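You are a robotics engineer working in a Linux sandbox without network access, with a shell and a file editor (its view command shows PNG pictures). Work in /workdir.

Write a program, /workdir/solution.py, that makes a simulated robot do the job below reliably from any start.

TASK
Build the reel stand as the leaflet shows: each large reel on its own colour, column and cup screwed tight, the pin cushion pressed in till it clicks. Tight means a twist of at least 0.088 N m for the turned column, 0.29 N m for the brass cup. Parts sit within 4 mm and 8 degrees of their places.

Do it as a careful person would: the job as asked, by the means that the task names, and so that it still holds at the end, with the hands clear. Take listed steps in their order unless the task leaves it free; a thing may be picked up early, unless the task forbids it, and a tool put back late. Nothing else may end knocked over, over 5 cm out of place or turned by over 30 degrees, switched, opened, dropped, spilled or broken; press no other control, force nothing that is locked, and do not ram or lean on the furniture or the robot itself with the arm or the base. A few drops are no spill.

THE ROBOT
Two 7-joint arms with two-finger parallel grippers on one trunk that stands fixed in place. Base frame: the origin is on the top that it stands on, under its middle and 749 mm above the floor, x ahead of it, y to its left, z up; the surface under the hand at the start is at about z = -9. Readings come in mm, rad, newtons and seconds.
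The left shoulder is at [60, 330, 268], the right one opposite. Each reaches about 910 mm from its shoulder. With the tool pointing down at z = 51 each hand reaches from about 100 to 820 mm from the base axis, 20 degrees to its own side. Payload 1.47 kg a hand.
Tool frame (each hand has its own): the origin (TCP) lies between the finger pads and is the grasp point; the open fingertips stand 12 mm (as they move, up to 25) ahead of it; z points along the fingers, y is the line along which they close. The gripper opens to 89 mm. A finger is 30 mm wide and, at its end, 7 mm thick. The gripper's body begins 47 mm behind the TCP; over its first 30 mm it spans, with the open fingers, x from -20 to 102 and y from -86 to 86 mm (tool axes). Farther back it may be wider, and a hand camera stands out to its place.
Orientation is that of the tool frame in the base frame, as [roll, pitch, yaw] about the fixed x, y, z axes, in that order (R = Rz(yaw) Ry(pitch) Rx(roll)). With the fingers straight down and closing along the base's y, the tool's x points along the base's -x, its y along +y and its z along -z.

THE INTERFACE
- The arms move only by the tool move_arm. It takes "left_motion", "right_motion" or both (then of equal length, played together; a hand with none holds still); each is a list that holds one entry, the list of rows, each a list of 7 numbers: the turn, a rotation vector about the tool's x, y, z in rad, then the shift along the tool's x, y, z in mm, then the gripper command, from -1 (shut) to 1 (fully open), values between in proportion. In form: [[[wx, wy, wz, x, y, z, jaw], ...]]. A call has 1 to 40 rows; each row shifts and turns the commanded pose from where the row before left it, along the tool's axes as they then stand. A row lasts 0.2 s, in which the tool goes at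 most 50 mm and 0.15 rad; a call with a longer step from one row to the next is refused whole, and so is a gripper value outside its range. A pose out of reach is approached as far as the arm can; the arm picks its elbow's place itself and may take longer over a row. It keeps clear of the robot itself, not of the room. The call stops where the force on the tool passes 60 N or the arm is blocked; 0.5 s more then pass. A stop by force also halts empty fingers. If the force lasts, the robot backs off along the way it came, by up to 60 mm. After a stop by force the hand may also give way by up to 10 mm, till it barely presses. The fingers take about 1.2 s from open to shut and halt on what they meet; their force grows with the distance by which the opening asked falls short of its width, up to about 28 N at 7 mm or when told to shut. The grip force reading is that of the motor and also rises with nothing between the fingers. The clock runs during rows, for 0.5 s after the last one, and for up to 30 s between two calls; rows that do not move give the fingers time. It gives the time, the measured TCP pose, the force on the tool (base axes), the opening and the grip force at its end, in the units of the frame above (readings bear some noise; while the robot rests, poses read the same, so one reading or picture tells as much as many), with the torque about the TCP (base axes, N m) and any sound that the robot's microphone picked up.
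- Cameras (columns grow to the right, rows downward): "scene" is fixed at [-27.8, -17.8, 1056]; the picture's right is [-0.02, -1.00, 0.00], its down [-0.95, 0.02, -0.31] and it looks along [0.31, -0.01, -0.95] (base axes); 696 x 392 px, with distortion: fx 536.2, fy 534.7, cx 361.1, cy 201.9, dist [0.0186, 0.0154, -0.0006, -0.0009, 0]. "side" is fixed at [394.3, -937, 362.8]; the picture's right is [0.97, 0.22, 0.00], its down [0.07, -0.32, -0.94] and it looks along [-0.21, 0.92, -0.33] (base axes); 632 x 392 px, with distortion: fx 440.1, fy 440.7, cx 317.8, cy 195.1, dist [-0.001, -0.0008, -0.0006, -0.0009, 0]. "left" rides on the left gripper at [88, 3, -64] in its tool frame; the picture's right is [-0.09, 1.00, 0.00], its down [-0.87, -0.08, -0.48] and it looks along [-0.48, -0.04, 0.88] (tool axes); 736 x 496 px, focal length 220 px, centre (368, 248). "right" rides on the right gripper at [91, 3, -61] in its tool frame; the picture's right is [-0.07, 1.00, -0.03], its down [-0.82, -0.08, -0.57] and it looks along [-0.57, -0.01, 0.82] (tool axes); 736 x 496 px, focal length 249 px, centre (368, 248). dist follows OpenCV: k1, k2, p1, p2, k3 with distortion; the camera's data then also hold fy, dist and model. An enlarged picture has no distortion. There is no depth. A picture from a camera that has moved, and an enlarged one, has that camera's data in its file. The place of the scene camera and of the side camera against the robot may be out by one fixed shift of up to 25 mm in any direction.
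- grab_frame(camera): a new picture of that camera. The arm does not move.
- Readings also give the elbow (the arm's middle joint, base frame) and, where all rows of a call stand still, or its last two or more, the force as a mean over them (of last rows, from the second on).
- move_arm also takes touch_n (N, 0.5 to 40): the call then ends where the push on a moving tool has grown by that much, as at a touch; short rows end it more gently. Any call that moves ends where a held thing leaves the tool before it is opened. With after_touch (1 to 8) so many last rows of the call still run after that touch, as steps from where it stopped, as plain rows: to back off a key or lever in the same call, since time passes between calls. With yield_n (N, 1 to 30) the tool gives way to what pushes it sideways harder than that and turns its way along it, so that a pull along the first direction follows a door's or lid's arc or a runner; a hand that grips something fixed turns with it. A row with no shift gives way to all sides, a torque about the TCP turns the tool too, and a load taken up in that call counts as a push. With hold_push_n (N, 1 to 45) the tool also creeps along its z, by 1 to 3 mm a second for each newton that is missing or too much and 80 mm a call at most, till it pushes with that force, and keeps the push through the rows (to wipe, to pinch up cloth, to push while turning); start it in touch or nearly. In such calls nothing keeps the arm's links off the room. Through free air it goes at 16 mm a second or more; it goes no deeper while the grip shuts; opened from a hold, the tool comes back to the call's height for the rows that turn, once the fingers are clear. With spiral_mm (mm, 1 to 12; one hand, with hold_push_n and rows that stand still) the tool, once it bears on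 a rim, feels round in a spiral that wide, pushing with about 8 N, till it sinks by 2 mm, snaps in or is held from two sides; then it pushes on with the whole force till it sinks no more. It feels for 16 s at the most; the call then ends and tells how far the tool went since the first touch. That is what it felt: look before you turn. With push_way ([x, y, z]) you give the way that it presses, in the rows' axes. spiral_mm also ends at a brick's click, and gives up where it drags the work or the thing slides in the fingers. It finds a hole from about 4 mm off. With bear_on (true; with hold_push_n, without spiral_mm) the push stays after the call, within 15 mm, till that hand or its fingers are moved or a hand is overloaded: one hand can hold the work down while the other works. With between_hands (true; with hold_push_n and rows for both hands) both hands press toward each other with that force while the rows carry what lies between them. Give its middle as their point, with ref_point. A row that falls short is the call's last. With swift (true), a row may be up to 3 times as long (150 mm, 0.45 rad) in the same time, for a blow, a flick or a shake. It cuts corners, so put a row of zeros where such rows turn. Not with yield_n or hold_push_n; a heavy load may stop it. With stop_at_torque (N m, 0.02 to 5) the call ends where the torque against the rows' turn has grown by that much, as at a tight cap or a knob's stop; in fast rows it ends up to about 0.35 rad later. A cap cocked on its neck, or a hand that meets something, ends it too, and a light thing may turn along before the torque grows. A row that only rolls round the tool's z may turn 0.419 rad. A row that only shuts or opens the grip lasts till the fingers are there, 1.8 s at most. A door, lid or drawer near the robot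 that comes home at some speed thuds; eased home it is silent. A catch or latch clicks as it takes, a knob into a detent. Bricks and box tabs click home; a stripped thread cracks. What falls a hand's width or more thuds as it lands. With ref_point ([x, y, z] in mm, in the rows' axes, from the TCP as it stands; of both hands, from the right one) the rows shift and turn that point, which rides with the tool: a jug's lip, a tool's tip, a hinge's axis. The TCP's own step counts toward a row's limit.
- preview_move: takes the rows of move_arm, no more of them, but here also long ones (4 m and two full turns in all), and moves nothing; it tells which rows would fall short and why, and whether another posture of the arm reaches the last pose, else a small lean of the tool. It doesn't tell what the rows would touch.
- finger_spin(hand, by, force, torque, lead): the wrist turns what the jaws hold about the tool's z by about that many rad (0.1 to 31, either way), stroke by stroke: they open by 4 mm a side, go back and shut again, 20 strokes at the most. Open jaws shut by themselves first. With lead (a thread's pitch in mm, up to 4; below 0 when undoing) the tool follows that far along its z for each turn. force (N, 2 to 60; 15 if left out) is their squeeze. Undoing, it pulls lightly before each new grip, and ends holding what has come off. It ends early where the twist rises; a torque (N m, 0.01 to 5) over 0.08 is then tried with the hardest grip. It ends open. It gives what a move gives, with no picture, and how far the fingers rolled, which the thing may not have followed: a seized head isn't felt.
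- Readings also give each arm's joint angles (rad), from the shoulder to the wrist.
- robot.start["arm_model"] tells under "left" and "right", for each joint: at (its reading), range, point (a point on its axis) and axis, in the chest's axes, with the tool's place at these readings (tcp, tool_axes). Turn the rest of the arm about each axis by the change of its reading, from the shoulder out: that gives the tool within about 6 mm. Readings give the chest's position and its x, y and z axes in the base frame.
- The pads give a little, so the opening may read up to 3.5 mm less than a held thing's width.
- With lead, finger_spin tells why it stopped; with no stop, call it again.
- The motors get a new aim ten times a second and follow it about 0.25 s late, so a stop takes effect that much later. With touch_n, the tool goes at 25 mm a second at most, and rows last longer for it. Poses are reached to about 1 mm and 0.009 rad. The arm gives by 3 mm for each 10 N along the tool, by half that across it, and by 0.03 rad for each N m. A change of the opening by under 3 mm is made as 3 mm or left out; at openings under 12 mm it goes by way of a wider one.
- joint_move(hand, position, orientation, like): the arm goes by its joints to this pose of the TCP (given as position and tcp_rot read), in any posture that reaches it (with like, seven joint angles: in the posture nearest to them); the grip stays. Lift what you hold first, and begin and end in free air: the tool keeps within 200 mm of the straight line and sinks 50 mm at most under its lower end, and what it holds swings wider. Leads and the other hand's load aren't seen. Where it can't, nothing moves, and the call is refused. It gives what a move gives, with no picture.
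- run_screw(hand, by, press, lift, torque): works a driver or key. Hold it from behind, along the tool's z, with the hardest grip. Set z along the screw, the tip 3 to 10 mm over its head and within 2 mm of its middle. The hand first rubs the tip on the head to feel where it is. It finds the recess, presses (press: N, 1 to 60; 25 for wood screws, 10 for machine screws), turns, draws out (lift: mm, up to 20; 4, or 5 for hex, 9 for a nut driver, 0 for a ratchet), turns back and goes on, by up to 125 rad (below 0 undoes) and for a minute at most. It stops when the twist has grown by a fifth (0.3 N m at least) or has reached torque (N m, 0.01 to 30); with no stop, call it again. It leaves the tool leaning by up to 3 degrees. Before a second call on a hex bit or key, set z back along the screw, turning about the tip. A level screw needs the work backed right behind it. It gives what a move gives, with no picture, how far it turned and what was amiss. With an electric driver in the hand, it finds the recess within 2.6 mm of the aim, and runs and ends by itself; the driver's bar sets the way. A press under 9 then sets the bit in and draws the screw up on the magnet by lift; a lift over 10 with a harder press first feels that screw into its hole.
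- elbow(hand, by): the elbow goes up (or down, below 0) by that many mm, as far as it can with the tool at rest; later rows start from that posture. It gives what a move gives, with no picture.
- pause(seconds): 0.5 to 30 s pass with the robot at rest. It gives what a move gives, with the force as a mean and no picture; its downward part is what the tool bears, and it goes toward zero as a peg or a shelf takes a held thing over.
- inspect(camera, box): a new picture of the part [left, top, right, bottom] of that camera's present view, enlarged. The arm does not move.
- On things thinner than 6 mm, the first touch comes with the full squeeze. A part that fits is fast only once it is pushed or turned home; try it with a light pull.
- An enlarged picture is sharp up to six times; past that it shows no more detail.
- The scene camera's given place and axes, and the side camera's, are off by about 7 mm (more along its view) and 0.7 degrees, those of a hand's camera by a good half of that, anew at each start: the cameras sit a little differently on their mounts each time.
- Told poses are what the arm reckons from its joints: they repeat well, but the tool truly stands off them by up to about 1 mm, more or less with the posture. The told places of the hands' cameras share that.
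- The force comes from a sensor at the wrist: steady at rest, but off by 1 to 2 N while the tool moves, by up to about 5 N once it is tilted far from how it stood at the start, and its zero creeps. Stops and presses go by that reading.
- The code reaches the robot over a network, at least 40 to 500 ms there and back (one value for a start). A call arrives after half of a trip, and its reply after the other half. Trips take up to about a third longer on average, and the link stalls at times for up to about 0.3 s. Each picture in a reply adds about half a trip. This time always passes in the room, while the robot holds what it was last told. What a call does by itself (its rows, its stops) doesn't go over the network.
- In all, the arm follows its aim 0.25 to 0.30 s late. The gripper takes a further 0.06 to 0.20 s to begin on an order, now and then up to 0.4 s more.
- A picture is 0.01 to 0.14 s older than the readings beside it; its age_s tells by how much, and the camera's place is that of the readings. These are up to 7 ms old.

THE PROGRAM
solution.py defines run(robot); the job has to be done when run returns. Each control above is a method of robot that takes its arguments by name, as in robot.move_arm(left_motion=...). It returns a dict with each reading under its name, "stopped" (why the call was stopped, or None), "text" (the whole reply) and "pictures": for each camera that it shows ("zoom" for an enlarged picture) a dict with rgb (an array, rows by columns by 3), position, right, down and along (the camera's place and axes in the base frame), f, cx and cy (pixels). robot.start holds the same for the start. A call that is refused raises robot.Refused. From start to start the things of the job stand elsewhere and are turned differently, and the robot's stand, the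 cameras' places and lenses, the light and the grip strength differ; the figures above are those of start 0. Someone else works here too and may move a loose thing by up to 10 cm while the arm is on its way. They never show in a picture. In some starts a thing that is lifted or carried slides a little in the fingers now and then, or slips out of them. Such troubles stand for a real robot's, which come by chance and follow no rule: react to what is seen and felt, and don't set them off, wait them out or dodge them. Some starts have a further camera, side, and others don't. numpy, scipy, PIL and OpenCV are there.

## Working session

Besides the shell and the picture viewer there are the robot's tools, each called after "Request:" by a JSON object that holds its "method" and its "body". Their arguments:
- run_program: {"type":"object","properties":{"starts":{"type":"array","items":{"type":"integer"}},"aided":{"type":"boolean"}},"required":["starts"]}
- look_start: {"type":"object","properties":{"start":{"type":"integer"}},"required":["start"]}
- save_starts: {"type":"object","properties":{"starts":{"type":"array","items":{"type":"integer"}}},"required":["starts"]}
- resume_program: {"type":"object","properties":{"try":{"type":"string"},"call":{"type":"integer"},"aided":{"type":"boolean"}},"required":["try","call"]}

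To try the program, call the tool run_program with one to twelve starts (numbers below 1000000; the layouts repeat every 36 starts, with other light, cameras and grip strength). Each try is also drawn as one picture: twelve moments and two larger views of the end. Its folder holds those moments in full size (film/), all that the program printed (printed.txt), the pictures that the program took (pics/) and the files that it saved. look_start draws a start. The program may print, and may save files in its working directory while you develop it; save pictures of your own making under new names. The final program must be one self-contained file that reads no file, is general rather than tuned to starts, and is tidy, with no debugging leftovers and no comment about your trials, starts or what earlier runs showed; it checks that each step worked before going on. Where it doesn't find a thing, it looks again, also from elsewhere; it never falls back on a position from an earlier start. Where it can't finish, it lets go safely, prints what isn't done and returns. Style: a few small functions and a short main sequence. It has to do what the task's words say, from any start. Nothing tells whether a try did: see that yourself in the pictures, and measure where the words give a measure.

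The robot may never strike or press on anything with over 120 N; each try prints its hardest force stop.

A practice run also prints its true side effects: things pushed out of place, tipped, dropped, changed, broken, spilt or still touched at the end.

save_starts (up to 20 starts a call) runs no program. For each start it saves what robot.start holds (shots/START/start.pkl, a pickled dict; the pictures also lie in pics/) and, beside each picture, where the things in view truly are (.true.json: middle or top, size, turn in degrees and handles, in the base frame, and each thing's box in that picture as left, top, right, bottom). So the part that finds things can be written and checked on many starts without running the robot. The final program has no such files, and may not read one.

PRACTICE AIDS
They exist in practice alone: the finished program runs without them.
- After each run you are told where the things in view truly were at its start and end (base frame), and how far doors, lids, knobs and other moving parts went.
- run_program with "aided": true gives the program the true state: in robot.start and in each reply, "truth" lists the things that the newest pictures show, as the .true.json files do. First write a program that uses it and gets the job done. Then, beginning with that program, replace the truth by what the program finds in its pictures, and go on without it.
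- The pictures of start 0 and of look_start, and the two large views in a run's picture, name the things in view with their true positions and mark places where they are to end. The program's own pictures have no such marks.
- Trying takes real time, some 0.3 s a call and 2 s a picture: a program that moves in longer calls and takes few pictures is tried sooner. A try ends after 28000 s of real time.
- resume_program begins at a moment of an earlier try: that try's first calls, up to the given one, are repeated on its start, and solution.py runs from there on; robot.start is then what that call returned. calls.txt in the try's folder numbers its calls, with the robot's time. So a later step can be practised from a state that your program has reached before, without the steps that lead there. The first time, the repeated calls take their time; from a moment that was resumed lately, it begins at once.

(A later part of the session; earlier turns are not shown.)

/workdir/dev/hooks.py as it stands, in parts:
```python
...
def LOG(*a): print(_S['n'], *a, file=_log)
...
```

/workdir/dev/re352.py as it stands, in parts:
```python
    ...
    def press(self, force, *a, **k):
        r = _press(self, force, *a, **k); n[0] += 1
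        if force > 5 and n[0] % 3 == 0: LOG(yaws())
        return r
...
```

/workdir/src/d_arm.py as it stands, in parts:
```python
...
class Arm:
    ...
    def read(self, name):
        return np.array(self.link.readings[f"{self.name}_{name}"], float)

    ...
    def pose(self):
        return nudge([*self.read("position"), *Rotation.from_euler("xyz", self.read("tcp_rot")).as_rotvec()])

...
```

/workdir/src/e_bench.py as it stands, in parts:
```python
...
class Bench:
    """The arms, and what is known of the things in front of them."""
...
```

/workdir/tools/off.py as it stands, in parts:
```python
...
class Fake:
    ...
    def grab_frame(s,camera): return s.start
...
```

```bash
cd /workdir; cat src/a_head.py src/d_arm.py
```

```text
"""Builds the reel stand with two arms, guided by the hand cameras and the wrist sensors.

Lengths are in mm, angles in rad; a pose is a 4 x 4 matrix in the base frame.
"""
from contextlib import suppress
from copy import copy
from dataclasses import dataclass, replace
from itertools import product, takewhile

import cv2
import numpy as np
from numpy import pi
from numpy.linalg import inv, norm
from scipy.optimize import least_squares, linear_sum_assignment
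from scipy.spatial.distance import cdist
from scipy.spatial.transform import Rotation


class Failed(Exception):
    """A step did not work out."""


class OutOfReach(Failed):
    """A move cannot be made; nothing has been disturbed."""


# ---------------------------------------------------------------- poses

def shift(x=0.0, y=0.0, z=0.0):
    pose = np.eye(4)
    pose[:3, 3] = x, y, z
    return pose


def turn(x=0.0, y=0.0, z=0.0):
    pose = np.eye(4)
    pose[:3, :3] = Rotation.from_rotvec([x, y, z]).as_matrix()
    return pose


def nudge(six):
    return shift(*six[:3]) @ turn(*six[3:])


def pivoted(pose, pivot, change):
    return pivot @ change @ inv(pivot) @ pose


def pointing(at, heading, tilt=0.0):
    """The tool pointing down, with its camera looking along the heading; a tilt raises the camera."""
    return shift(*at) @ turn(z=heading) @ turn(y=pi + tilt)


def place(pose):
    return pose[:3, 3]


def rotvec(pose):
    return Rotation.from_matrix(pose[:3, :3]).as_rotvec()


def apply(pose, points):
    return np.asarray(points) @ pose[:3, :3].T + place(pose)


def unit(vectors):
    return vectors / (norm(vectors, axis=-1, keepdims=True) + 1e-9)


def wrap(angle):
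    return (angle + pi) % (2 * pi) - pi


def bearing(vector):
    return np.arctan2(vector[1], vector[0])


def around(count, span=2 * pi):
    return np.arange(count) * span / count


def circle(count, radius=1.0):
    angles = around(count)
    return radius * np.c_[np.cos(angles), np.sin(angles), 0 * angles]


def box(xs, ys, zs, step):
    return np.array(list(product(*(np.linspace(a, b, int((b - a) / step) + 2) for a, b in (xs, ys, zs)))))


# ---------------------------------------------------------------- arms

TIP = 24.5  # how far the fingertips stand ahead of the tool point
PLAY = 10  # by how much open fingers are wider than what they take
HOVER = shift(z=70)


class Link:
    """Passes calls on to the robot, and keeps its newest readings and all that it has told."""

    def __init__(self, robot):
        self.robot, self.readings, self.told = robot, dict(robot.start), []

    def __call__(self, control, **arguments):
        try:
            reply = getattr(self.robot, control)(**arguments)
        except self.robot.Refused as refusal:
            raise OutOfReach(f"{control} was refused: {refusal}") from None
        self.readings.update(reply)
        self.told.append(reply["text"])
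        return reply


class Arm:
    def __init__(self, link, name):
        self.link, self.name, self.side = link, name, 1 if name == "left" else -1
        self.model = {key: np.array(value, float) for key, value in link.readings["arm_model"][name].items()}
        self.chest = np.array(link.readings["chest position"])
        self.gap, self.mount = self.read("opening"), np.eye(4)
        self.camera = View(link("grab_frame", camera=name)["pictures"][name], self.mount)
        self.lens = inv(self.pose) @ self.camera.told
        shoulder = (1.8, 0.1, -1.7) if name == "left" else (0, 0, 0)  # with its housing away from the other arm
        self.rest = np.array([*shoulder, 1.1, 0, 2.35, 0])
        self.load = self.hold = None  # the part in the fingers, and its pose in the tool frame

    def read(self, name):
        return np.array(self.link.readings[f"{self.name}_{name}"], float)

    @property
    def pose(self):
        return nudge([*self.read("position"), *Rotation.from_euler("xyz", self.read("tcp_rot")).as_rotvec()])

    def outward(self, point):
        return bearing(point[:2] - self.model["point"][0, :2])

    def distance(self, points):
        return norm(points[..., :2] - self.model["point"][0, :2], axis=-1)

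    def roll_left(self):
        """How far the wrist can still roll on about the tool's z."""
        return 2.8 - self.read("joint angles")[6] * self.model["axis"][6] @ self.model["tool_axes"][2]

    def chain(self, joints):
        """The tool's pose, and a point and the axis of each joint, at these joint angles."""
        model, pose, points, axes = self.model, shift(*self.chest), [], []
        turns = Rotation.from_rotvec(model["axis"] * (joints - model["at"])[:, None]).as_matrix()
        for point, axis, rotation in zip(model["point"], model["axis"], turns):
            points.append(apply(pose, point))
            axes.append(pose[:3, :3] @ axis)
            pose[:3, :3] = pose[:3, :3] @ rotation
            pose[:3, 3] = points[-1] - pose[:3, :3] @ point
        pose[:3] = np.c_[pose[:3, :3] @ model["tool_axes"].T, apply(pose, model["tcp"])]
        return pose, np.array(points), np.array(axes)

    def converge(self, joints, goal, still):
        """Moves the joint angles, all but one, till the tool is at the goal. Tells whether it got there."""
        for _ in range(25):
            pose, points, axes = self.chain(joints)
            error = np.r_[place(goal) - place(pose), 300 * rotvec(goal @ inv(pose))]
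            if norm(error) < 0.3:
                return True
            rates = np.c_[np.cross(axes, place(pose) - points), 300 * axes].T * (np.arange(7) != still)
            step = rates.T @ np.linalg.solve(rates @ rates.T + 25 * np.eye(6), error)
            joints += step / max(1, 2 * abs(step).max())
        return False

    def solve(self, goal):
        """Joint angles for a pose, with the elbow up and every joint off its limits; else None."""
        sense, outward = self.model["axis"][0, 2], self.outward(apply(goal, [0, 0, -200]))
        joints = np.array([sense * outward, 0, 0, 2.2, 0, 0.8, -sense * wrap(bearing(goal[:, 0]) - outward)])
        if not self.converge(joints, goal, 2):
            return None
        swivel = np.clip(joints[0] + 0.25, 0, 1) * np.clip(max(1 - 4 * joints[1], 3 * joints[0] - 3.5), 0, 1)
        joints[[0, 2]] += -swivel, swivel  # keeps the elbow off a wall at the side, and off the camera's mast
        reached, (low, high) = self.converge(joints, goal, 0), self.model["range"].T
        joints[6] = wrap(joints[6])
        return joints if reached and min(*(joints - low), *(high - joints)) > 0.08 else None

    def limbs(self, joints):
        """Centres of balls, of some 55 mm radius, along the arm from the shoulder to the gripper."""
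        pose, points, axes = self.chain(joints)
        housings = [points[joint] + aside * axes[joint] + share * (points[joint + 1] - points[joint])
                    for joint, aside in ((1, -65), (1, 15), (3, -25), (3, 70)) for share in (0, 0.45)]
        return np.vstack([housings, subdivide([*points, apply(pose, [0, 0, -60])], 60)])

    def hull(self, gap):
        """Points on the hand, in the tool frame."""
        half = gap / 2
        finger = np.vstack([box((-15, 15), (half, half + 7), (11, TIP), 7),
                            box((-15, 15), (half, half + 13), (-20, 11), 9),
                            box((-17, 17), (half, half + 20), (-32, -20), 12),
                            box((-17, 17), (0, half + 35), (-47, -32), 16),
                            box((-25, 25), (0, half + 46), (-130, -47), 18)])
        camera = apply(self.lens, box((-16, 16), (-16, 16), (-32, 2), 12))
        return np.vstack([finger, finger * [1, -1, 1], camera, box((-56, -30), (-17, 17), (-125, -85), 18)])

    def play(self, rows, **options):
        """Runs rows of (turn, shift). Tells whether a touch or twist that was asked for ended them."""
        rows = [[*map(float, row), float(np.clip(self.gap / 44.5 - 1, -1, 1))] for row in rows]
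        for first in range(0, len(rows), 40):
            reply = self.link("move_arm", **{f"{self.name}_motion": [rows[first:first + 40]]}, **options)
            stop = reply["stopped"]
            if stop and (not options or "left the tool" in stop or "robot's body" in stop):
                raise Failed(stop)
            if stop:
                return True
        return False

    def move(self, goal, step=35.0, **options):
        """Goes straight to a pose, by so many mm a row at most."""
        change = inv(self.pose) @ goal
        spin = rotvec(change)
        count = int(max(norm(place(change)) / step, norm(spin) / 0.13)) + 1
        return self.play([np.r_[spin, apply(turn(*(-spin * row / count)), place(change))] / count
                          for row in range(count)], **options)

    def preview(self, goal):
        change = inv(self.pose) @ goal
        row = np.r_[rotvec(change), place(change), 0].tolist()
        if "fall short" in self.link("preview_move", **{f"{self.name}_motion": [[row]]})["text"]:
            raise OutOfReach("the arm would fall short")

    def swing(self, joints):
        """Goes to a posture by the joints; close to the other arm, where that is refused, by rows."""
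        goal = self.chain(joints)[0]
        angles = Rotation.from_matrix(goal[:3, :3]).as_euler("xyz")
        try:
            stop = self.link("joint_move", hand=self.name, position=place(goal).tolist(),
                             orientation=angles.tolist(), like=joints.tolist())["stopped"]
            if stop:
                raise Failed(stop)
        except OutOfReach:
            for step in subdivide([self.read("joint angles"), joints], 0.4)[1:]:
                self.preview(self.chain(step)[0])
                self.move(self.chain(step)[0])

    def grip(self, gap):
        self.gap = gap
        self.play(np.zeros((1, 6)))

    def press(self, force, rows=6, spin=0.0, **options):
        """Pushes straight down, rolling by `spin` in each row."""
        return self.play([[0, 0, spin, 0, 0, 0]] * rows, hold_push_n=force,
                         push_way=(-self.pose[2, :3]).tolist(), **options)

    def look(self, shape, pose, margin, past_load=True):
        """An enlarged view of where a shape is expected."""
        self.camera.told = self.pose @ self.lens
        pixels, size = self.camera.project(apply(pose, shape.rims(margin))), self.camera.size
        across, down = np.clip(pixels.real, 0, size.real), np.clip(pixels.imag, 0, size.imag)
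        corners = [int(edge) for edge in (across.min(), down.min(), across.max(), down.max())]
        view = View(self.link("inspect", camera=self.name, box=corners)["pictures"]["zoom"], self.mount)
        pads = [(x, side * (self.read("opening") / 2 + 6), 0) for x in (-10, -3, 3, 10) for side in (-1, 1)]
        view.hand.append((copies(turned((6.5, -45), (6.5, TIP)), pads), self.pose))
        if self.load and past_load:
            view.hand.append((self.load.shape, self.pose @ self.hold))
        return view
```

```bash
cd /workdir; cat src/e_bench.py src/g_handle.py
```

```text
# ---------------------------------------------------------------- the bench

@dataclass(eq=False)
class Thing:
    name: str
    shape: Shape
    host: str = None  # what it goes on
    seat: tuple = (0, 0, 0)  # where its foot belongs on the stand
    waist: float = 0  # the height on it down to which the fingers go
    depth: float = 0  # how far it sinks onto its host
    proud: float = 0  # how much of that is left for screwing or pressing
    tilts: tuple = (0,)  # the ways it can come to rest
    pose: np.ndarray = None
    lay: np.ndarray = None  # its pose before it was lifted
    marks: Shape = None  # what to look for, where that is not its shape

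    @property
    def looks(self):
        return self.marks or self.shape

    @property
    def proof(self):
        """The share of its outline that a close look has to show; a pin's few edges are easily matched by chance."""
        return 0.77 if self.name == "pin" else 0.55

    @property
    def height(self):
        return self.shape.rims()[:, 2].max()

    def width(self, low, high):
        profile = subdivide(self.shape.bodies[0][1], 1)
        return 2 * profile[(profile[:, 1] > low) & (profile[:, 1] < high), 0].max()

    @property
    def middle(self):
        return self.middle_at(self.pose)

    def middle_at(self, pose):
        return apply(pose, [0, 0, self.height / 2])


DECKS = {"base": 18, "tier": 105, "block": 20}  # the heights of flat tops


def parts_list():
    """The parts in the leaflet's order."""
    rows = [("column", COLUMN, "base", [(0, 0, 18)], (57, 13, 4), (pi / 2, 0)),
            ("large reel", LARGE, "base", SPOTS, (20, 36, 0), (0, pi / 2)),
            ("tier", TIER, "base", [(0, 0, 90)], (17.5, 38, 0), (0, 0.2, 0.4)),
            ("cup", CUP, "tier", [(0, 0, 118)], (15, 10, 4), (0, 1.05, pi / 2, pi)),
            ("pin", PIN, "tier", HOLES + [0, 0, 78], (22, 12, 0), (0, pi / 2)),
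            ("small reel", SMALL, "tier", HOLES + [0, 0, 90], (14, 32, 0), (0, pi / 2)),
            ("cushion", CUSHION, "cup", [(0, 0, 140)], (11, 8, 1.5), (0, 0.95, pi / 2, 2.1, 2.6, pi))]
    return [Thing(name, shape, host, seat, *sizes, tilts)
            for name, shape, host, seats, sizes, tilts in rows for seat in seats]


class Bench:
    """The arms, and what is known of the things in front of them."""

    def __init__(self, robot):
        self.link = Link(robot)
        self.arms = [Arm(self.link, name) for name in ("left", "right")]
        self.base, self.block = Thing("base", BASE), Thing("block", BLOCK)
        self.leaflet, self.feet = Thing("leaflet", LEAFLET), Thing("robot", ROBOT_FEET, pose=np.eye(4))
        self.scale, self.built, self.loose = 1.0, [self.base], parts_list()
        self.sized, self.surveys, self.first_views, self.first_found = False, 0, [], []
        self.misses, self.tried = [], []  # for the part at hand: where it was not to be had, and poses already tried

    @property
    def table(self):
        return self.base.pose[2, 3]

    @property
    def deck(self):
        return [thing for thing in self.built if thing.name in DECKS][-1]

    def crown(self, deck):
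        """The shape of a deck with what stands on it below the next one, in the base's frame."""
        above = takewhile(lambda thing: thing.name not in DECKS, self.built[self.built.index(deck) + 1:])
        return sum((thing.shape.moved(thing.seat) for thing in (deck, *above)), Shape())

    def resize(self):
        """Gives the things the size that the base was found to have."""
        for thing in (self.base, self.block, *self.loose):
            thing.shape, thing.seat = thing.shape.moved(scale=self.scale), np.multiply(thing.seat, self.scale)
            thing.waist, thing.depth = thing.waist * self.scale, thing.depth * self.scale
        self.block.marks, self.sized = FULL_BLOCK.moved(scale=self.scale), True

    def things(self, skip=()):
        return [thing for thing in (self.feet, self.leaflet, self.block, *self.built, *self.loose)
                if thing.pose is not None and thing not in skip]

    def other(self, arm):
        return self.arms[arm is self.arms[0]]

    def host(self, part):
        return next(thing for thing in self.built if thing.name == part.host)

    def seat(self, part):
        return self.base.pose @ shift(*part.seat)

    def in_place(self, part, pose, slack):
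        """Whether a part at this pose is on its seat; the tier must also have a hole over the red spot."""
        error = inv(self.seat(part)) @ pose
        return norm(place(error)) < slack and (part.name != "tier" or abs(wrap(4 * bearing(error[:, 0]))) < 0.3)

    def set_stand(self, thing, pose):
        """Puts the stand where one of its parts was seen."""
        for each in self.built:
            each.pose = pose @ shift(*np.subtract(each.seat, thing.seat))

    def tick_off(self):
        """Counts the next part as built. Pins show how the tier is turned once its holes are covered."""
        part = self.loose.pop(0)
        self.built.append(part)
        part.pose, host = self.seat(part), self.host(part)
        if part.name == "pin":
            host.marks = host.looks + part.shape.moved(part.seat - host.seat)

    def missed(self, point):
        return sum(norm(point - miss) < 12 for miss in self.misses)

    def screens(self, point, but):
        return [(thing.shape, thing.pose) for thing in self.things([but]) if norm(thing.middle - point) < 120]

    def posts(self, skip=()):
        return np.vstack([thing.shape.posts(thing.pose) for thing in self.things(skip)])

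    def clearance(self, points, skip=()):
        """Each point's distance from the nearest thing or from the wall behind the leaflet, up to 80 mm."""
        room, posts = np.full(len(points), 80.0), self.posts(skip)
        outside = posts[:, :3] - np.clip(posts[:, :3], points.min(0), points.max(0) + [0, 0, np.inf])
        for x, y, top, radius in posts[norm(outside, axis=1) < posts[:, 3] + 80]:
            aside = np.hypot(points[:, 0] - x, points[:, 1] - y) - radius
            room = np.minimum(room, np.maximum(aside, points[:, 2] - top))
        if self.leaflet.pose is not None:
            x, y, z = apply(inv(self.leaflet.pose), points).T
            sheet = np.max([0.5 * z - 0.87 * x - 4, abs(y) - 215, z - 290], 0)
            wall = 195 - 0.1 * abs(y) - x
            room = np.min([room, sheet, wall], 0)
        return room


# ---------------------------------------------------------------- getting about

ROOM = 450  # how far aside the arms may go freely; beyond that there may be a wall


def stations(start, end):
    """Joint angles on a way that changes the posture only over the table, and not with the shoulder tucked in."""
    def ahead(joints):
        swivel = 0.25 if joints[2] < -0.2 - abs(joints[1]) else joints[2]
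        return np.r_[np.clip(joints[0] + joints[2], -0.12, 1.15) - swivel, joints[1], swivel, joints[3:]]

    first, last = ahead(start), ahead(end)
    return [start, *np.linspace(first, last, int(abs((last - first)[[0, 2]].sum())) + 2), end]


def headroom(bench, arm, start, end, goal):
    """How near the hand and its load come to anything, up to 20 mm, on a way to the goal by two raised poses."""
    now = arm.read("joint angles")
    ends = [arm.solve(start) if start[2, 3] > arm.pose[2, 3] else now, arm.solve(end), arm.solve(goal)]
    if any(joints is None for joints in ends):
        return -np.inf
    way = subdivide(stations(*ends[:2]), 0.15)
    spreads = [abs(arm.limbs(joints)[:, 1]).max() + 55 for joints in (now, ends[2], *way)]
    if max(spreads) > max(ROOM, *spreads[:2]) + 20:
        return -np.inf
    hand = arm.hull(arm.read("opening"))
    if arm.load:
        hand = np.vstack([hand, apply(arm.hold, arm.load.shape.rims())])
    return min(20, *(bench.clearance(apply(arm.chain(joints)[0], hand), [arm.load]).min() for joints in way))


def glide(bench, arm, goal):
    """Takes the hand to a pose by the lowest way that is clear."""
    best = (0, None, None)
    for floor in (0, 160, 200, 240, 300, 400):
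        ends = [shift(z=max(0, floor - pose[2, 3])) @ pose for pose in (arm.pose, goal)]
        best = max(best, (headroom(bench, arm, *ends, goal), *ends), key=lambda way: way[0])
        if best[0] >= 20:
            break
    room, start, end = best
    if room <= 0:
        raise OutOfReach("the hand has no clear way")
    if start[2, 3] > arm.pose[2, 3] + 1:
        arm.move(start)
    for joints in stations(arm.read("joint angles"), arm.solve(end)):
        if abs(joints - arm.read("joint angles")).max() > 0.05:
            arm.swing(joints)
    arm.move(goal)


def park(bench, arm):
    home = arm.chain(arm.rest)[0]
    if norm(place(arm.pose) - place(home)) > 10:
        glide(bench, arm, home)
        arm.swing(arm.rest)


def travel(bench, arm, goal):
    park(bench, bench.other(arm))
    glide(bench, arm, goal)


def hover(bench, options, what):
    """Brings a hand over the easiest (effort, arm, pose, ...) that the robot can do. Gives that choice."""
    for cost, arm, tool, *more in sorted(options, key=lambda option: option[0]):
        if cost < np.inf:
            with suppress(OutOfReach):
                travel(bench, arm, HOVER @ tool)
                arm.preview(tool)
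                bench.tried.append(tool)
                return arm, tool, *more
    raise OutOfReach(f"no hand can get at {what}")


def effort(bench, arm, tool, gap, part=None):
    """How awkward a pose is for an arm: infinite where it is out of reach or would hit something."""
    hand, reach = apply(tool, arm.hull(gap)), arm.distance(place(tool))
    if hand[:, 2].min() < bench.table + 0.3 or tool[2, 2] > -0.5 or reach < 102:
        return np.inf
    room = bench.clearance(hand, [part]).min()
    if room < 0.5 or (joints := arm.solve(tool)) is None or (raised := arm.solve(HOVER @ tool)) is None:
        return np.inf
    other = bench.other(arm)
    limbs, parked = np.vstack([arm.limbs(raised), arm.limbs(joints)]), other.limbs(other.rest)
    apart = min(cdist(limbs, parked).min() - 115, cdist(hand, parked).min() - 55)
    spread = max(abs(hand[:, 1]).max(), abs(limbs[:, 1]).max() + 55)
    beyond = max(0, spread - max(abs(tool[1, 3]) + 50, ROOM))
    risky = spread > max(ROOM + 50, arm.side * bench.base.pose[1, 3] + 570)
    if apart < 1 or risky or bench.clearance(limbs[-6:-1], [part]).min() < 45:
        return np.inf
    again = sum(norm(place(old) - place(tool)) < 30 and norm(rotvec(inv(old) @ tool)) < 0.3 for old in bench.tried)
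    strain = max(0, 0.06 * (reach - 560), 2 * (108 - reach))
    return 5 * again + 12 / room + 60 / apart + 0.1 * joints[6] ** 2 + 0.1 * beyond + strain


# ---------------------------------------------------------------- handling

LEANS = (0, -0.15, 0.15, -0.3, 0.3, -0.45, -0.6, 0.6, -0.8)
FOOT_LEANS = (-pi / 2, pi / 2, pi)


def grasp(part, lean, past=10):
    """The tool's pose on a part, and the part's width there.

    `lean` is the angle from straight above the upright part; leaning fingertips have their middle
    so far `past` its axis. From a right angle on, they keep to the foot and leave the top to the other hand.
    """
    if abs(lean) < 1:
        tool = shift(z=part.waist) @ turn(y=pi + lean) @ shift(past * np.clip(lean / 0.3, -1, 1), 0, -TIP)
        return tool, part.width(part.waist, part.height)
    edge = part.waist - 4
    width = part.width(edge - 30, edge)
    if lean == pi:
        return shift(z=edge - TIP), width
    return shift(z=edge - 15) @ turn(y=pi + lean) @ shift(z=min(9, width / 2 - 0.8) - TIP), width


def placings(bench, arm, part, hold, width):
    """The ways to bring a held part to its seat, as (effort, arm, the tool's pose)."""
    tools = [bench.seat(part) @ turn(z=spin) @ inv(hold) for spin in around(4 if part.name == "tier" else 20)]
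    return [(effort(bench, arm, tool, width + PLAY, part), arm, tool) for tool in tools]


def onward_effort(bench, arm, part, lean, past):
    """What it takes to get a part from this grasp to its seat, if need be by setting it down between."""
    tool, width = grasp(part, lean, past)
    if lean in FOOT_LEANS:
        return 60 if lean == pi / 2 else 20
    return 12 * abs(lean) + 5 - past / 2 + min(25, *(cost for cost, *_ in placings(bench, arm, part, inv(tool), width)))


def side_grasps(bench, arm, part):
    """The ways to take a part by its sides, as (effort, arm, the tool's pose, width, lean)."""
    level = 0 if part.pose[2, 2] > 0.99 else bearing(part.pose[2])  # a spin with both fingers at one height
    for lean, past in (*product(LEANS + FOOT_LEANS, [10]), *product((-0.3, -0.45, -0.6), (0, -8))):
        tool, width = grasp(part, lean, past)
        tools = [part.pose @ turn(z=level + spin) @ tool for spin in around(24)]
        costs = [effort(bench, arm, tool, width + PLAY, part) + 40 * abs(tool[2, 1]) for tool in tools]
        if min(costs) < np.inf:
            onward = onward_effort(bench, arm, part, lean, past)
            yield from ((cost + onward, arm, tool, width, lean) for cost, tool in zip(costs, tools))


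def odd_grasps(bench, arm, part):
    """Further ways to take a part, by an end or by both, which only serve to get it out of a tight spot."""
    points = apply(part.pose, surface(part.shape.bodies[0][1]).reshape(-1, 3))
    deep = min(7, part.middle[2] - points[:, 2].min() - 1)
    spins = around(4) if abs(part.pose[2, 2]) < 0.2 else around(2) + pi / 2
    for spin, aside, tilt, roll in product(spins, np.linspace(-0.45, 0.45, 7), (0, -0.3, 0.3, -0.6), (0, -0.25, 0.25)):
        tips = pointing(part.middle, bearing(part.pose[:, 2]) + spin) @ shift(aside * part.height, 0, deep)
        tool = shift(z=10 * abs(tilt)) @ tips @ turn(roll, tilt) @ shift(z=-TIP)
        x, y, z = apply(inv(tool), points).T
        width, inner = (2 * y[(abs(x) < 15 - rim) & (z < TIP - rim / 3)].max(initial=0) for rim in (-2, 4))
        if width - 0.3 < inner and 0 < width < 70:
            cost = effort(bench, arm, tool, width + PLAY, part)
            yield cost + 20 * abs(aside) + 10 * norm([tilt, roll]), arm, tool, width, None


def take(arm, goal, width):
    """Feels its way to a pose with open fingers, and shuts them on something of this width."""
    arm.grip(width + PLAY)
    for step in (5, 2):
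        arm.move(goal, step, touch_n=5)
        if norm(place(goal) - place(arm.pose)) > 3:
            raise Failed("the fingers were held up on their way")
    arm.grip(0)
    if abs(arm.read("opening") - width) > 2 + 0.08 * width:
        arm.grip(width + PLAY)
        raise Failed("the fingers did not get hold")


def release(arm):
    if arm.load:
        arm.load.pose = arm.pose @ arm.hold
    arm.load = None
    arm.grip(arm.read("opening") + PLAY)


def hover_to_take(bench, part):
    """Brings a hand over a part. Gives the arm, the tool's pose, the width and the lean of the grasp."""
    def options(kind):
        return [option for arm in bench.arms for option in kind(bench, arm, part)]

    try:
        return hover(bench, options(side_grasps), f"the {part.name}")
    except OutOfReach:
        return hover(bench, options(odd_grasps), f"the {part.name}")


def pick_up(bench, part):
    """Lifts a part. Gives the arm that has it and the lean of its grasp."""
    bench.misses.append(part.middle)
    arm, tool, width, lean = hover_to_take(bench, part)
    tool = inv(part.pose) @ tool
    part.pose = part.lay = locate(bench, arm, part)
    take(arm, part.pose @ tool, width)
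    bench.misses.pop()
    hold = inv(arm.pose) @ part.pose
    arm.load, arm.hold, part.pose = part, shift(y=-part.middle_at(hold)[1]) @ hold, None
    arm.move(HOVER @ arm.pose, 12)
    return arm, lean


def hand_over(bench, giver, lean):
    """Passes a part that is held by its foot to the other hand, which takes it by the top."""
    part, taker, tilt = giver.load, bench.other(giver), abs(lean) / 2
    travel(bench, giver, pointing((320, 0, 170 + 80 * tilt), giver.side * pi / 2, tilt) @ turn(z=pi))
    tool, width = grasp(part, 0)
    goal = min((giver.pose @ giver.hold @ turn(z=spin) @ tool for spin in around(360)), key=lambda goal: goal[2, 0])
    glide(bench, taker, shift(y=taker.side * 80) @ goal @ shift(z=-70))
    taker.move(goal @ shift(z=-70))
    take(taker, goal, width)
    release(giver)
    taker.load, taker.hold, part.pose = part, inv(tool), None
    giver.move(giver.pose @ shift(z=-50))
    giver.move(shift(y=giver.side * 100) @ giver.pose)
    return taker


def set_down(bench, arm):
    """Puts the held part on a free spot within easy reach: upright if it is held by the top, else as it lay."""
    part, gap = arm.load, arm.read("opening") + PLAY
    rest = np.eye(4) if arm.hold[2, 2] < -0.65 else part.lay
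    points = apply(rest, part.shape.rims())
    tool = shift(*-points.mean(0)[:2], -points[:, 2].min()) @ rest @ inv(arm.hold)
    spots = box((180, 440), (-300, 300), (bench.table, bench.table), 12)[::2]
    room = np.minimum(bench.clearance(spots) - np.ptp(points, axis=0)[:2].max() / 2, 45)
    handy = np.min([each.distance(spots) for each in bench.arms], 0)
    costs = -room - 0.2 * handy.clip(0, 300) + 0.02 * norm(spots - place(arm.pose), axis=1)
    goals = [(costs[index], shift(*spots[index]) @ turn(z=spin) @ tool)
             for index in np.argsort(costs)[:100:10] for spin in around(8) if room[index] > 0]
    _, goal = hover(bench, [(cost + effort(bench, arm, goal, gap), arm, goal) for cost, goal in goals], "a free spot")
    arm.move(shift(z=-8) @ goal, 2, touch_n=3)
    release(arm)
    part.pose = goal @ arm.hold
    arm.move(HOVER @ arm.pose, 12)


def make_room(bench, part):
    """Moves away the loose part that crowds this one most."""
    others = [other for other in bench.loose if other is not part and other.pose is not None]
    for other in sorted(others, key=lambda other: norm(other.middle - part.middle))[:1]:
        if norm(other.middle - part.middle) < 50 + part.height / 2 and other.name != "pin":
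            set_down(bench, pick_up(bench, other)[0])


def clear_round_stand(bench):
    """Moves away the loose parts that the stand would hem in by the time they are needed."""
    for index, part in enumerate(bench.loose):
        if index and part.pose is not None and norm(part.middle - place(bench.base.pose)) < 200:
            later = copy(bench)
            later.built = bench.built + [replace(each, pose=bench.seat(each)) for each in bench.loose[:index]]
            later.loose = bench.loose[index:]
            if not any(cost < 18 for arm in bench.arms for cost, *_ in side_grasps(later, arm, part)):
                set_down(bench, pick_up(bench, part)[0])


def fetch(bench, part):
    """Gets a part into a hand that can bring it to its seat."""
    if bench.missed(part.middle):
        make_room(bench, part)
    for _ in range(3):
        arm, lean = pick_up(bench, part)
        if lean in (-pi / 2, pi):
            arm = hand_over(bench, arm, lean)
        ways = [] if lean is None else placings(bench, arm, part, arm.hold, arm.read("opening"))
        if any(cost < 25 for cost, *_ in ways):
            return arm
        set_down(bench, arm)
    raise Failed(f"no hand can bring the {part.name} to its place")


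def look_at_stand(bench, arm, part):
    host = bench.host(part)
    bench.set_stand(host, locate(bench, arm, host))


def seen_hold(bench, arm):
    """Looks how the part sits between the fingers, where it may have slid. Gives its pose in the tool frame."""
    part, expected = arm.load, arm.pose @ arm.hold
    view, pivot = arm.look(part.shape, expected, 15, past_load=False), arm.pose @ shift(z=12)
    view.screens = bench.screens(place(expected), part)
    aside = 0 if part.name == "pin" else 1  # a pin is too thin to show its distance from the camera
    pose = sweep(view, part.shape, expected, pivot, (5 * aside, 0, 7, 0, 0.3, 0))
    pose, quality = fit(view, part.shape, pose, pivot, (aside, 0.3, 1, 0, 0.03, 0))
    return inv(arm.pose) @ pose if quality > max(0.8, part.proof + 0.12) else arm.hold


def insert(bench, arm):
    """Lowers the held part onto its seat. If it stays high, the hand looks again and feels round for the hole."""
    def goal(hold):
        return bench.seat(part) @ spin @ inv(hold)

    def home(hold):
        return arm.pose[2, 3] - goal(hold)[2, 3] < part.proud + 3

    part = arm.load
    _, tool = hover(bench, placings(bench, arm, part, arm.hold, arm.read("opening")), f"the {part.name}'s place")
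    spin = inv(bench.seat(part)) @ tool @ arm.hold
    for force, rows, feel in ((8, 12, {}), (15, 3, {"spiral_mm": 4})):
        look_at_stand(bench, arm, part)
        for above, step in ((part.depth + 12, 4), (part.depth + 5, 4), (-6, 1.5)):
            if arm.move(shift(z=above) @ goal(arm.hold), step, touch_n=5):
                break
        if not home(arm.hold):
            arm.press(force, rows, **feel)
        if home(arm.hold) or home(seen_hold(bench, arm)):
            release(arm)
        arm.move(HOVER @ arm.pose, 12)
        if not arm.load:
            return
        arm.hold = seen_hold(bench, arm)
    raise Failed(f"the {part.name} does not go home")


def check_seated(bench, arm, part, proud=0):
    look_at_stand(bench, arm, part)
    seat, slack = bench.seat(part), 2 if "reel" in part.name else 1
    view = arm.look(part.shape, seat, 18)
    view.screens = bench.screens(place(seat), part)
    pose = sweep(view, part.shape, shift(z=3) @ seat, seat, (slack, slack, 5, 0, 0, pi / 4))
    pose, quality = fit(view, part.shape, pose, seat, (0.3, 0.3, 2, 0, 0, 0.05))
    if quality < part.proof or not bench.in_place(part, pose, 5 + proud):
        raise Failed(f"the {part.name} is not seen in its place")
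```

```bash
cd /workdir; cat dev/hooks.py; ls runs/056_start352; tail -c 5000 runs/056_start352/log.txt
```

```text
# ---- development hooks
import pickle, time, traceback, os
np.set_printoptions(precision=1, suppress=True, linewidth=200)
cv2.setNumThreads(1)
_log = open('log.txt', 'w', buffering=1); _S = dict(n=0, v=0, q=0, bench=None, view=None)
def LOG(*a): print(_S['n'], *a, file=_log)
def six(T): return np.r_[place(T), np.degrees(rotvec(T))]
def plain(items): return [((s.bodies, s.edges, s.discs), p) for s, p in items]
def vd(v): return dict(v.__dict__, image=np.float16(v.image), hand=plain(v.hand), screens=plain(v.screens), mount=v.mount.copy(), fields={})
_call = Link.__call__
def call(self, control, **k):
    _S['n'] += 1
    r = _call(self, control, **k)
    if 'heard' in r['text']: LOG('   ', [l for l in r['text'].split('\n') if 'heard' in l])
    if 'short' in r['text']: LOG('   ', [l[:150] for l in r['text'].split('\n') if 'short' in l or 'reach' in l])
    if r['stopped'] or 'hold_push_n' in k:
        h = k.get('hand') or ('left' if 'left_motion' in k else 'right')
        LOG('     ', h[0], 'p', r[h + '_position'], 'j7', r[h + '_joint angles'][6], 'F', r[h + '_force'], 'Tz', r[h + '_ft_torque'][2], 'o', r[h + '_opening'], 'g', r[h + '_finger_force'],
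            ('SPIRAL ' + ' '.join(l.split(':')[-1] for l in r['text'].split('\n') if 'since the first' in l)) if 'spiral_mm' in k else '', (r['stopped'] or '').replace('the force on the tool changed by as much as was asked', 'touch').split('):')[-1].split(';')[0][:40])
    return r
Link.__call__ = call
def TRUE(point, cam='scene'):
    b = _S['bench']
    if 'truth' not in b.link.robot.start: return ''
    _S['n'] += 1
    T = b.link.robot.grab_frame(camera=cam)['truth']
    t = min(T, key=lambda t: norm(t['centre'] - point))
    _S['true'] = t
    return f"TRUE {t['name'][:12]} d {t['centre'] - point} tilt {t['tilt']}"
def wrapf(name, after=None, before=None):
    f = globals()[name]
    def g(*a, **k):
        pre = before(*a) if before else None
        try: r = f(*a, **k)
        except Failed as e:
            LOG('FAILED in', name, e, _S['goal'] if name == 'glide' else 'q %.2f' % _S['q'])
            if name in ('locate', 'check_seated'): keep(name + '_bad')
            raise
        if after: after(r, pre, *a)
        return r
    globals()[name] = g
def keep(tag):
    v, shape, guess, pose = _S['view']
    pickle.dump(dict(view=vd(v), shape=plain([(shape, 0)])[0][0], guess=_S.get('guess'), pose=pose, q=_S['q'], more=_S.get('more')), open(f"v{_S['n']:04d}_{tag}.pkl", 'wb'))
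def a_fit(r, pre, view, shape, guess, *a): _S['q'] = r[1]; _S['view'] = view, shape, guess, r[0]
wrapf('fit', a_fit)
wrapf('sweep', lambda r, pre, v, s, g, *a: _S.update(guess=g))
def a_over(r, pre, b): _S['views'] = r; _S['bench'] = b
wrapf('overlook', a_over)
wrapf('calibrate', lambda r, pre, b: LOG('calibrated', 's %.1f' % (180 * b.scale), six(b.base.pose), 'mount', *[six(arm.mount) for arm in b.arms], 'res', np.percentile(10 * abs(_S['ls'].fun[:-15]), [90, 100]), 'views', (len(_S['ls'].fun) - 15) / 15))
def a_survey(r, pre, b):
    LOG('survey base', six(b.base.pose)[[0, 1, 5]], '; '.join(f'{t.name[:5]} ' + ('None' if t.pose is None else str(t.middle.round().astype(int)) + ('' if t.pose[2, 2] > .99 else 'T%d' % np.degrees(np.arccos(t.pose[2, 2].clip(-1, 1))))) for t in [b.block] + b.loose), 'cpu %.0f' % time.process_time())
    pickle.dump(dict(views=[vd(v) for v in _S['views']], base=b.base.pose, scale=b.scale, leaflet=b.leaflet.pose, built=len(b.built), before=pre, misses=b.misses, found=[t.pose for t in [b.block] + b.loose]), open(f'sv{b.surveys}.pkl', 'wb'))
wrapf('survey', a_survey, lambda b: [t.pose for t in [b.block] + b.loose])
def a_locate(r, pre, b, arm, t):
    LOG('   locate', t.name, arm.name[0], 'q %.2f' % _S['q'], 'at', place(r), 'moved', apply(r, [0, 0, t.height / 2])[:2] - t.middle[:2], '%.1f' % six(r @ inv(t.pose))[5]); keep('locate')
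wrapf('locate', a_locate)
def a_hold(r, pre, b, arm):
    seen = inv(arm.pose) @ _S['view'][3]; high = (arm.pose @ pre)[2, 3] - b.seat(arm.load)[2, 3] > 55
    LOG('   HOLD' if high else '   LOW', arm.load.name, 'q %.2f' % _S['q'], 'foot', place(seen) - place(pre), 'tilt', six(seen @ inv(pre))[3:], TRUE(apply(arm.pose @ seen, [0, 0, arm.load.height / 2]), arm.name))
    _S['more'] = dict(tool=arm.pose, true=_S.get('true'), name=arm.load.name); keep('hold' if high else 'low')
wrapf('seen_hold', a_hold, lambda b, arm: arm.hold.copy())
def a_hover(r, pre, b, options, what):
    o = sorted(options, key=lambda o: o[0]); k = [x[2] is r[1] for x in o].index(True)
    LOG('  hover', what, r[0].name, place(r[1]), 'tilt %.2f' % np.arccos(-r[1][2, 2].clip(-1, 1)), 'rank', k, 'cost %.1f' % o[k][0], 'of', sum(x[0] < np.inf for x in o), r[3:])
wrapf('hover', a_hover)
wrapf('take', lambda r, pre, arm, goal, w: LOG('   took', arm.read('opening'), 'of %.1f' % w, 'off', place(inv(goal) @ arm.pose)))
wrapf('insert', lambda r, pre, b, arm: LOG('   inserted', place(pre.pose) - place(b.seat(pre))), lambda b, arm: arm.load)
def a_seated(r, pre, b, arm, p, *more):
    LOG('   seated', p.name, 'q %.2f' % _S['q'], six(inv(b.seat(p)) @ _S['view'][3])[[0, 1, 2, 5]], TRUE(apply(b.seat(p), [0, 0, p.height / 2]), arm.name)); keep('seated')
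wrapf('check_seated', a_seated)
wrapf('stroke', lambda r, pre, *a: LOG('   stroke twist', r))
wrapf('add_part', None, lambda b, p: LOG('PART', p.name, 't', b.link.readings['time'], 'cpu %.0f' % time.process_time()))
for _n in ('set_down', 'make_room', 'hand_over', 'clear_hands', 'press_home', 'screw'): wrapf(_n, lambda r, pre, *a, n=_n: LOG('  done', n))
wrapf('look_at_stand', None, lambda b, arm, p: arm.load and LOG('   hold', p.name, TRUE(p.middle_at(arm.pose @ arm.hold), arm.name), 'x', arm.pose[:3, 0]))
wrapf('linear_sum_assignment', lambda r, pre, c: LOG('   hues', (10 * c[r] ** .5), 'next', 10 * np.sort(c, 1)[:, 1:2].ravel() ** .5))
wrapf('glide', None, lambda b, a, g: _S.update(goal=f'{a.name} {place(g)} {g[:3, 2]}')); wrapf('least_squares', lambda r, *a: _S.update(ls=r))

import fcntl
_fp = find_parts
def find_parts(*a):
    try: f = open('/tmp/lock%d' % (os.getpid() % 2), 'a'); fcntl.flock(f, fcntl.LOCK_EX)
    except OSError: f = None
    return _fp(*a)
def a_yaws(r, pre, b, p):
    if 'truth' in b.link.robot.start and p.name in ('column', 'tier', 'cup', 'cushion'):
        _S['n'] += 1
        LOG('   YAWS', [(t['name'][:5], t['centre'], t['yaw']) for t in b.link.robot.grab_frame(camera=min(b.arms, key=lambda a: a.pose[2, 3]).name)['truth'] if 'tier' in t['name'] or 'base' in t['name'] or 'column' in t['name']])
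wrapf('add_part', a_yaws)
calls.txt
film
film.png
log.txt
pics
printed.txt
solution.py
, 2.8, 8.3] Tz 0.02 o 45.6 g 26.9  
143       l p [271.2, 58.8, 164.5] j7 -0.145 F [-0.3, 2.9, 8.3] Tz 0.03 o 45.6 g 26.9  
143 [('reel s', -97.0, 27.0), ('upper ', 83.0, 107.0), ('turned', -61.0, 75.0)]
144       l p [271.2, 58.8, 164.5] j7 -0.187 F [-0.6, 2.3, 8.1] Tz 0.02 o 45.6 g 26.4  
145       l p [271.2, 58.8, 164.5] j7 -0.218 F [-0.9, 2.1, 7.9] Tz 0.02 o 45.6 g 26.2  
146       l p [271.1, 58.8, 164.5] j7 -0.49 F [0.1, 1.2, 3.9] Tz 0.03 o 45.6 g 26.5  
147       l p [271.1, 58.7, 164.4] j7 -0.531 F [-0.6, 3.1, 8.5] Tz 0.03 o 45.6 g 26.4  
148       l p [271.1, 58.7, 164.4] j7 -0.564 F [-0.6, 3.2, 8.4] Tz 0.02 o 45.6 g 26.6  
149       l p [271.1, 58.7, 164.4] j7 -0.597 F [-0.8, 3.3, 8.2] Tz 0.02 o 45.6 g 27.1  
149 [('reel s', -97.0, 27.0), ('upper ', 83.0, 107.0), ('turned', -61.0, 75.0)]
150       l p [270.9, 58.7, 164.4] j7 -0.874 F [1.7, 1.4, 3.5] Tz 0.02 o 45.6 g 26.9  
151       l p [270.8, 58.7, 164.3] j7 -1.15 F [1.7, 1.2, 3.4] Tz 0.02 o 45.6 g 26.6  
152       l p [270.7, 58.7, 164.3] j7 -1.426 F [0.5, 1.7, 5.4] Tz 0.02 o 45.6 g 26.8  
153       l p [270.8, 58.6, 164.2] j7 -1.703 F [-1.9, 3.5, 7.2] Tz 0.02 o 45.6 g 26.7  
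154       l p [270.8, 58.7, 164.2] j7 -1.981 F [-1.4, 3.0, 4.6] Tz 0.03 o 45.6 g 26.2  
155       l p [270.7, 58.7, 164.2] j7 -2.016 F [-1.0, 3.4, 8.2] Tz 0.02 o 45.6 g 26.7  
155 [('reel s', -97.0, 27.0), ('upper ', 83.0, 107.0), ('turned', -61.0, 75.0)]
156       l p [270.7, 58.7, 164.1] j7 -2.058 F [-0.9, 3.3, 8.0] Tz 0.03 o 45.6 g 26.3  
157       l p [270.7, 58.7, 164.1] j7 -2.094 F [-0.7, 3.3, 8.0] Tz 0.02 o 45.6 g 26.3  
158       l p [270.8, 58.7, 164.1] j7 -2.131 F [-2.2, 3.9, 6.7] Tz 0.02 o 45.6 g 26.6  
158 [('reel s', -97.0, 27.0), ('upper ', 83.0, 107.0), ('turned', -61.0, 75.0)]
159       l p [270.7, 58.8, 164.1] j7 -2.416 F [-1.2, 3.5, 4.6] Tz 0.02 o 45.6 g 27.0  
160       l p [270.9, 59.0, 164.1] j7 -2.695 F [-1.7, 3.2, 4.4] Tz 0.02 o 45.6 g 26.5  
160    stroke twist 0.06
166    took 44.5 of 45.6 off [ 0.3 -0.1  0.6]
167       l p [271.0, 59.0, 163.5] j7 2.154 F [-2.0, 3.5, 13.4] Tz 0.03 o 44.5 g 28.0  
167 [('reel s', -97.0, 27.0), ('upper ', 83.0, 107.0), ('turned', -61.0, 75.0)]
168       l p [270.9, 59.1, 163.5] j7 2.122 F [0.0, 1.4, 6.6] Tz 0.03 o 44.5 g 28.6  
169       l p [270.9, 59.0, 163.5] j7 2.086 F [0.0, 1.7, 6.6] Tz 0.02 o 44.5 g 27.7  
170       l p [270.9, 59.0, 163.4] j7 2.047 F [-0.4, 2.5, 8.8] Tz 0.03 o 44.5 g 26.8  
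170 [('reel s', -97.0, 27.0), ('upper ', 83.0, 107.0), ('turned', -61.0, 75.0)]
171       l p [270.9, 59.0, 163.4] j7 2.018 F [-0.3, 2.3, 8.9] Tz 0.03 o 44.5 g 27.4  
172       l p [271.0, 59.0, 163.4] j7 1.984 F [-0.4, 2.1, 8.7] Tz 0.02 o 44.5 g 27.7  
173       l p [271.0, 59.0, 163.4] j7 1.95 F [-0.6, 1.7, 8.6] Tz 0.03 o 44.5 g 27.9  
173 [('reel s', -97.0, 27.0), ('upper ', 83.0, 107.0), ('turned', -61.0, 75.0)]
174       l p [271.0, 59.0, 163.4] j7 1.913 F [-0.4, 2.2, 8.6] Tz 0.03 o 44.5 g 27.3  
175       l p [271.0, 58.9, 163.4] j7 1.881 F [-0.4, 2.2, 8.7] Tz 0.02 o 44.5 g 27.2  
176       l p [270.9, 59.0, 163.3] j7 1.848 F [0.3, 1.5, 6.6] Tz 0.03 o 44.5 g 27.5  
176 [('reel s', -97.0, 27.0), ('upper ', 83.0, 107.0), ('turned', -61.0, 75.0)]
177       l p [271.0, 58.9, 163.3] j7 1.812 F [-1.1, 2.6, 8.5] Tz 0.02 o 44.5 g 27.6  
178       l p [271.0, 58.9, 163.3] j7 1.777 F [-0.2, 2.1, 8.5] Tz 0.02 o 44.5 g 27.6  
179       l p [270.9, 59.0, 163.3] j7 1.525 F [1.3, 1.3, 3.6] Tz 0.02 o 44.5 g 27.4  
180       l p [270.9, 59.0, 163.2] j7 1.272 F [0.6, 0.7, 3.6] Tz 0.02 o 44.5 g 27.4  
181       l p [270.9, 59.0, 163.2] j7 1.016 F [1.2, 0.9, 3.7] Tz 0.04 o 44.5 g 27.5  
182       l p [271.0, 58.8, 163.2] j7 0.979 F [-0.7, 2.5, 9.0] Tz 0.06 o 44.5 g 27.5  
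182 [('reel s', -97.0, 27.0), ('upper ', 83.0, 107.0), ('turned', -61.0, 75.0)]
183       l p [270.9, 58.9, 163.0] j7 0.942 F [0.4, 1.7, 6.4] Tz -0.06 o 44.5 g 27.2  
184       l p [271.0, 58.8, 163.0] j7 0.908 F [-0.8, 2.8, 9.0] Tz 0.03 o 44.5 g 27.5  
185       l p [271.1, 58.8, 163.0] j7 0.869 F [-1.0, 3.5, 8.7] Tz 0.04 o 44.5 g 28.0  
185 [('reel s', -97.0, 27.0), ('upper ', 91.0, 107.0), ('turned', -47.0, 75.0)]
186       l p [271.0, 58.8, 163.0] j7 0.84 F [-0.1, 2.5, 8.7] Tz 0.05 o 44.5 g 27.6  
187       l p [271.0, 58.8, 163.0] j7 0.803 F [-0.7, 2.7, 8.5] Tz 0.05 o 44.5 g 27.4  
188       l p [271.3, 58.9, 163.0] j7 0.77 F [-1.1, 3.1, 8.8] Tz 0.06 o 44.5 g 27.0  
188 [('reel s', -97.0, 27.0), ('upper ', 85.0, 107.0), ('turned', -53.0, 75.0)]
189       l p [271.2, 58.9, 163.0] j7 0.733 F [0.3, 2.4, 6.8] Tz 0.07 o 44.5 g 27.6  
190       l p [271.2, 58.9, 163.0] j7 0.7 F [0.4, 2.4, 6.3] Tz 0.07 o 44.5 g 27.5  
191       l p [271.2, 58.9, 163.0] j7 0.661 F [-0.9, 2.6, 8.7] Tz 0.06 o 44.5 g 27.5  
191 [('reel s', -97.0, 27.0), ('upper ', 78.0, 107.0), ('turned', -60.0, 75.0)]
192       l p [271.4, 58.9, 163.0] j7 0.641 F [-1.9, 2.4, 8.2] Tz 0.42 o 44.5 g 27.6  
192    stroke twist 0.44
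193 [('reel s', -97.0, 27.0), ('upper ', 77.0, 107.0), ('turned', -61.0, 75.0)]
```

```bash
cd /workdir; tail -45 runs/056_start352/calls.txt | cut -c1-200; cat tools/mk; sed -n 1,60p src/b_shapes.py | head -5; grep -n "^[A-Z_]* =" -A2 src/b_shapes.py | cut -c1-220
```

```text
623 978.2 s grab_frame
624 979.6 s move_arm
625 980.8 s move_arm
626 982.7 s move_arm
627 987.7 s move_arm
628 988.7 s move_arm
629 989.8 s move_arm
630 990.8 s move_arm
631 993.0 s move_arm
632 994.3 s move_arm
633 994.5 s grab_frame
634 995.9 s move_arm
635 997.2 s move_arm
636 998.4 s move_arm
637 998.6 s grab_frame
638 1000.0 s move_arm
639 1001.2 s move_arm
640 1002.4 s move_arm
641 1002.7 s grab_frame
642 1004.1 s move_arm
643 1005.3 s move_arm
644 1006.5 s move_arm
645 1006.8 s grab_frame
646 1008.1 s move_arm
647 1009.3 s move_arm
648 1010.5 s move_arm
649 1011.8 s move_arm
650 1013.0 s move_arm
651 1014.2 s move_arm
652 1014.5 s grab_frame
653 1015.8 s move_arm
654 1017.1 s move_arm
655 1018.3 s move_arm
656 1018.6 s grab_frame
657 1020.0 s move_arm
658 1021.3 s move_arm
659 1022.5 s move_arm
660 1022.8 s grab_frame
661 1024.2 s move_arm
662 1025.4 s move_arm
663 1026.7 s move_arm
664 1027.0 s grab_frame
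665 1028.5 s move_arm
666 1030.3 s move_arm
667 1030.6 s grab_frame
#!/bin/bash
cd /workdir; cat src/[a-y]_*.py "$@" > solution.py; cd /tmp && python3 -c "import sys; sys.path.insert(0,'/workdir'); import solution" ; wc -l /workdir/solution.py

# ---------------------------------------------------------------- shapes

@dataclass
class Shape:
102:SPOTS = circle(5, 60) + [0, 0, 18]
103:HOLES = circle(4, 44) + [0, 0, 15]
104:SLOTS = np.array([[x, 0, 5] for x in (-54, -18, 18, 54)])
105:BASE = (turned((90, 0), (90, 16), (88, 18))
106-        + copies(rings(0.3, 22.5) + turned((3.5, 0), (3.5, 34), (2.4, 36)), SPOTS))
107:COLUMN = (turned((15, 0), (15, 16), (11.5, 25), (12.3, 46), (11.8, 54), (10.3, 63), (15, 68), (15, 72),
108-                 (3.8, 72), (3.8, 108), (2.5, 110)) + rings(0, 15, 4) + rings(72, 15))
109:LARGE = reel(17, 44, 14.45, 5.9)
110:SMALL = reel(12.5, 30, 10.6, 5.55)
111:TIER = (turned((61, 0), (61, 13.5), (59.5, 15), (14, 15), (14, 27), (13, 28)) + rings(28, 4.35)
112-        + copies(rings(0, 3.7, 6.8), HOLES))
113:CUP = turned((11, 0), (11, 2), (8.8, 10), (11, 19), (22, 19), (22, 30)) + rings(30, 22, 13.3) + rings(0, 11, 4)
114:PIN = turned((2.5, 0), (3.4, 2.4), (3.4, 41.6), (2.5, 44)) + rings(0, 2.5) + rings(44, 2.5)
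115:CUSHION = (turned((12.5, 0), (12.5, 8), (19, 9), (21.5, 14), (21.3, 20.5), (18, 26), (13, 29), (5, 30))
116-           + rings(0, 12.5))
117:BLOCK = (copies(turned((20, 0), (20, 20)), [(x, 0, 0) for x in range(-50, 51, 10)])
118-         + Shape(discs=tuple((x, y, 20, 8) for x in (-64, 64) for y in (-14, 14))))
119:FULL_BLOCK = (line((-70, -20, 20), (70, -20, 20), (70, 20, 20), (-70, 20, 20), (-70, -20, 20))
120-              + copies(turned((3.4, 15), (3.4, 41.6), (2.5, 44)), SLOTS))
121:LEAFLET = (line((100, -208, 173), (0, -208, 2), (0, 208, 2), (100, 208, 173))
122-           + line((47, -200, 82), (47, 200, 82)) + line((4, 0, 9), (47, 0, 82))
123-           + copies(line((47, 0, 82), (100, 0, 173)), [(0, y, 0) for y in (-100, 0, 100)])
--
125:ROBOT_FEET = (turned((57, 0), (57, 55), (38, 60), (38, 150))
126-              + copies(turned((64, 0), (64, 12), (50, 25), (50, 330)) + Shape(discs=((0, 0, 330, 70),))
127-                       + Shape(discs=tuple((x, y, 0, 20) for x in range(-60, 61, 20) for y in (-45, 0, 45))),
```

```bash
cd /workdir; cat > dev/rv_common.py <<'EOF'

def setup(robot):
    b = _S['bench'] = Bench(robot); arm = min(b.arms, key=lambda a: a.pose[2, 3]); arm.gap = 0
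    def yaws(): LOG([(t['name'][:6], t['yaw'], t['centre'][2]) for t in robot.grab_frame(camera=arm.name)['truth'] if any(k in t['name'] for k in ('tier', 'base', 'column', 'cup'))])
    return b, arm, yaws
EOF
cat > dev/rv.py <<'EOF'

def run(robot):
    b, arm, yaws = setup(robot)
    LOG([t for t in robot.grab_frame(camera=arm.name)['truth'] if any(k in t['name'] for k in ('tier', 'column', 'cup'))])
    for _ in range(4):
        arm.press(4, 2, 0.15); yaws()
        if arm.read('ft_torque')[2] > 0.3: break
EOF
tools/mk dev/hooks.py dev/rv_common.py dev/rv.py
```

```text
1574 /workdir/solution.py
```

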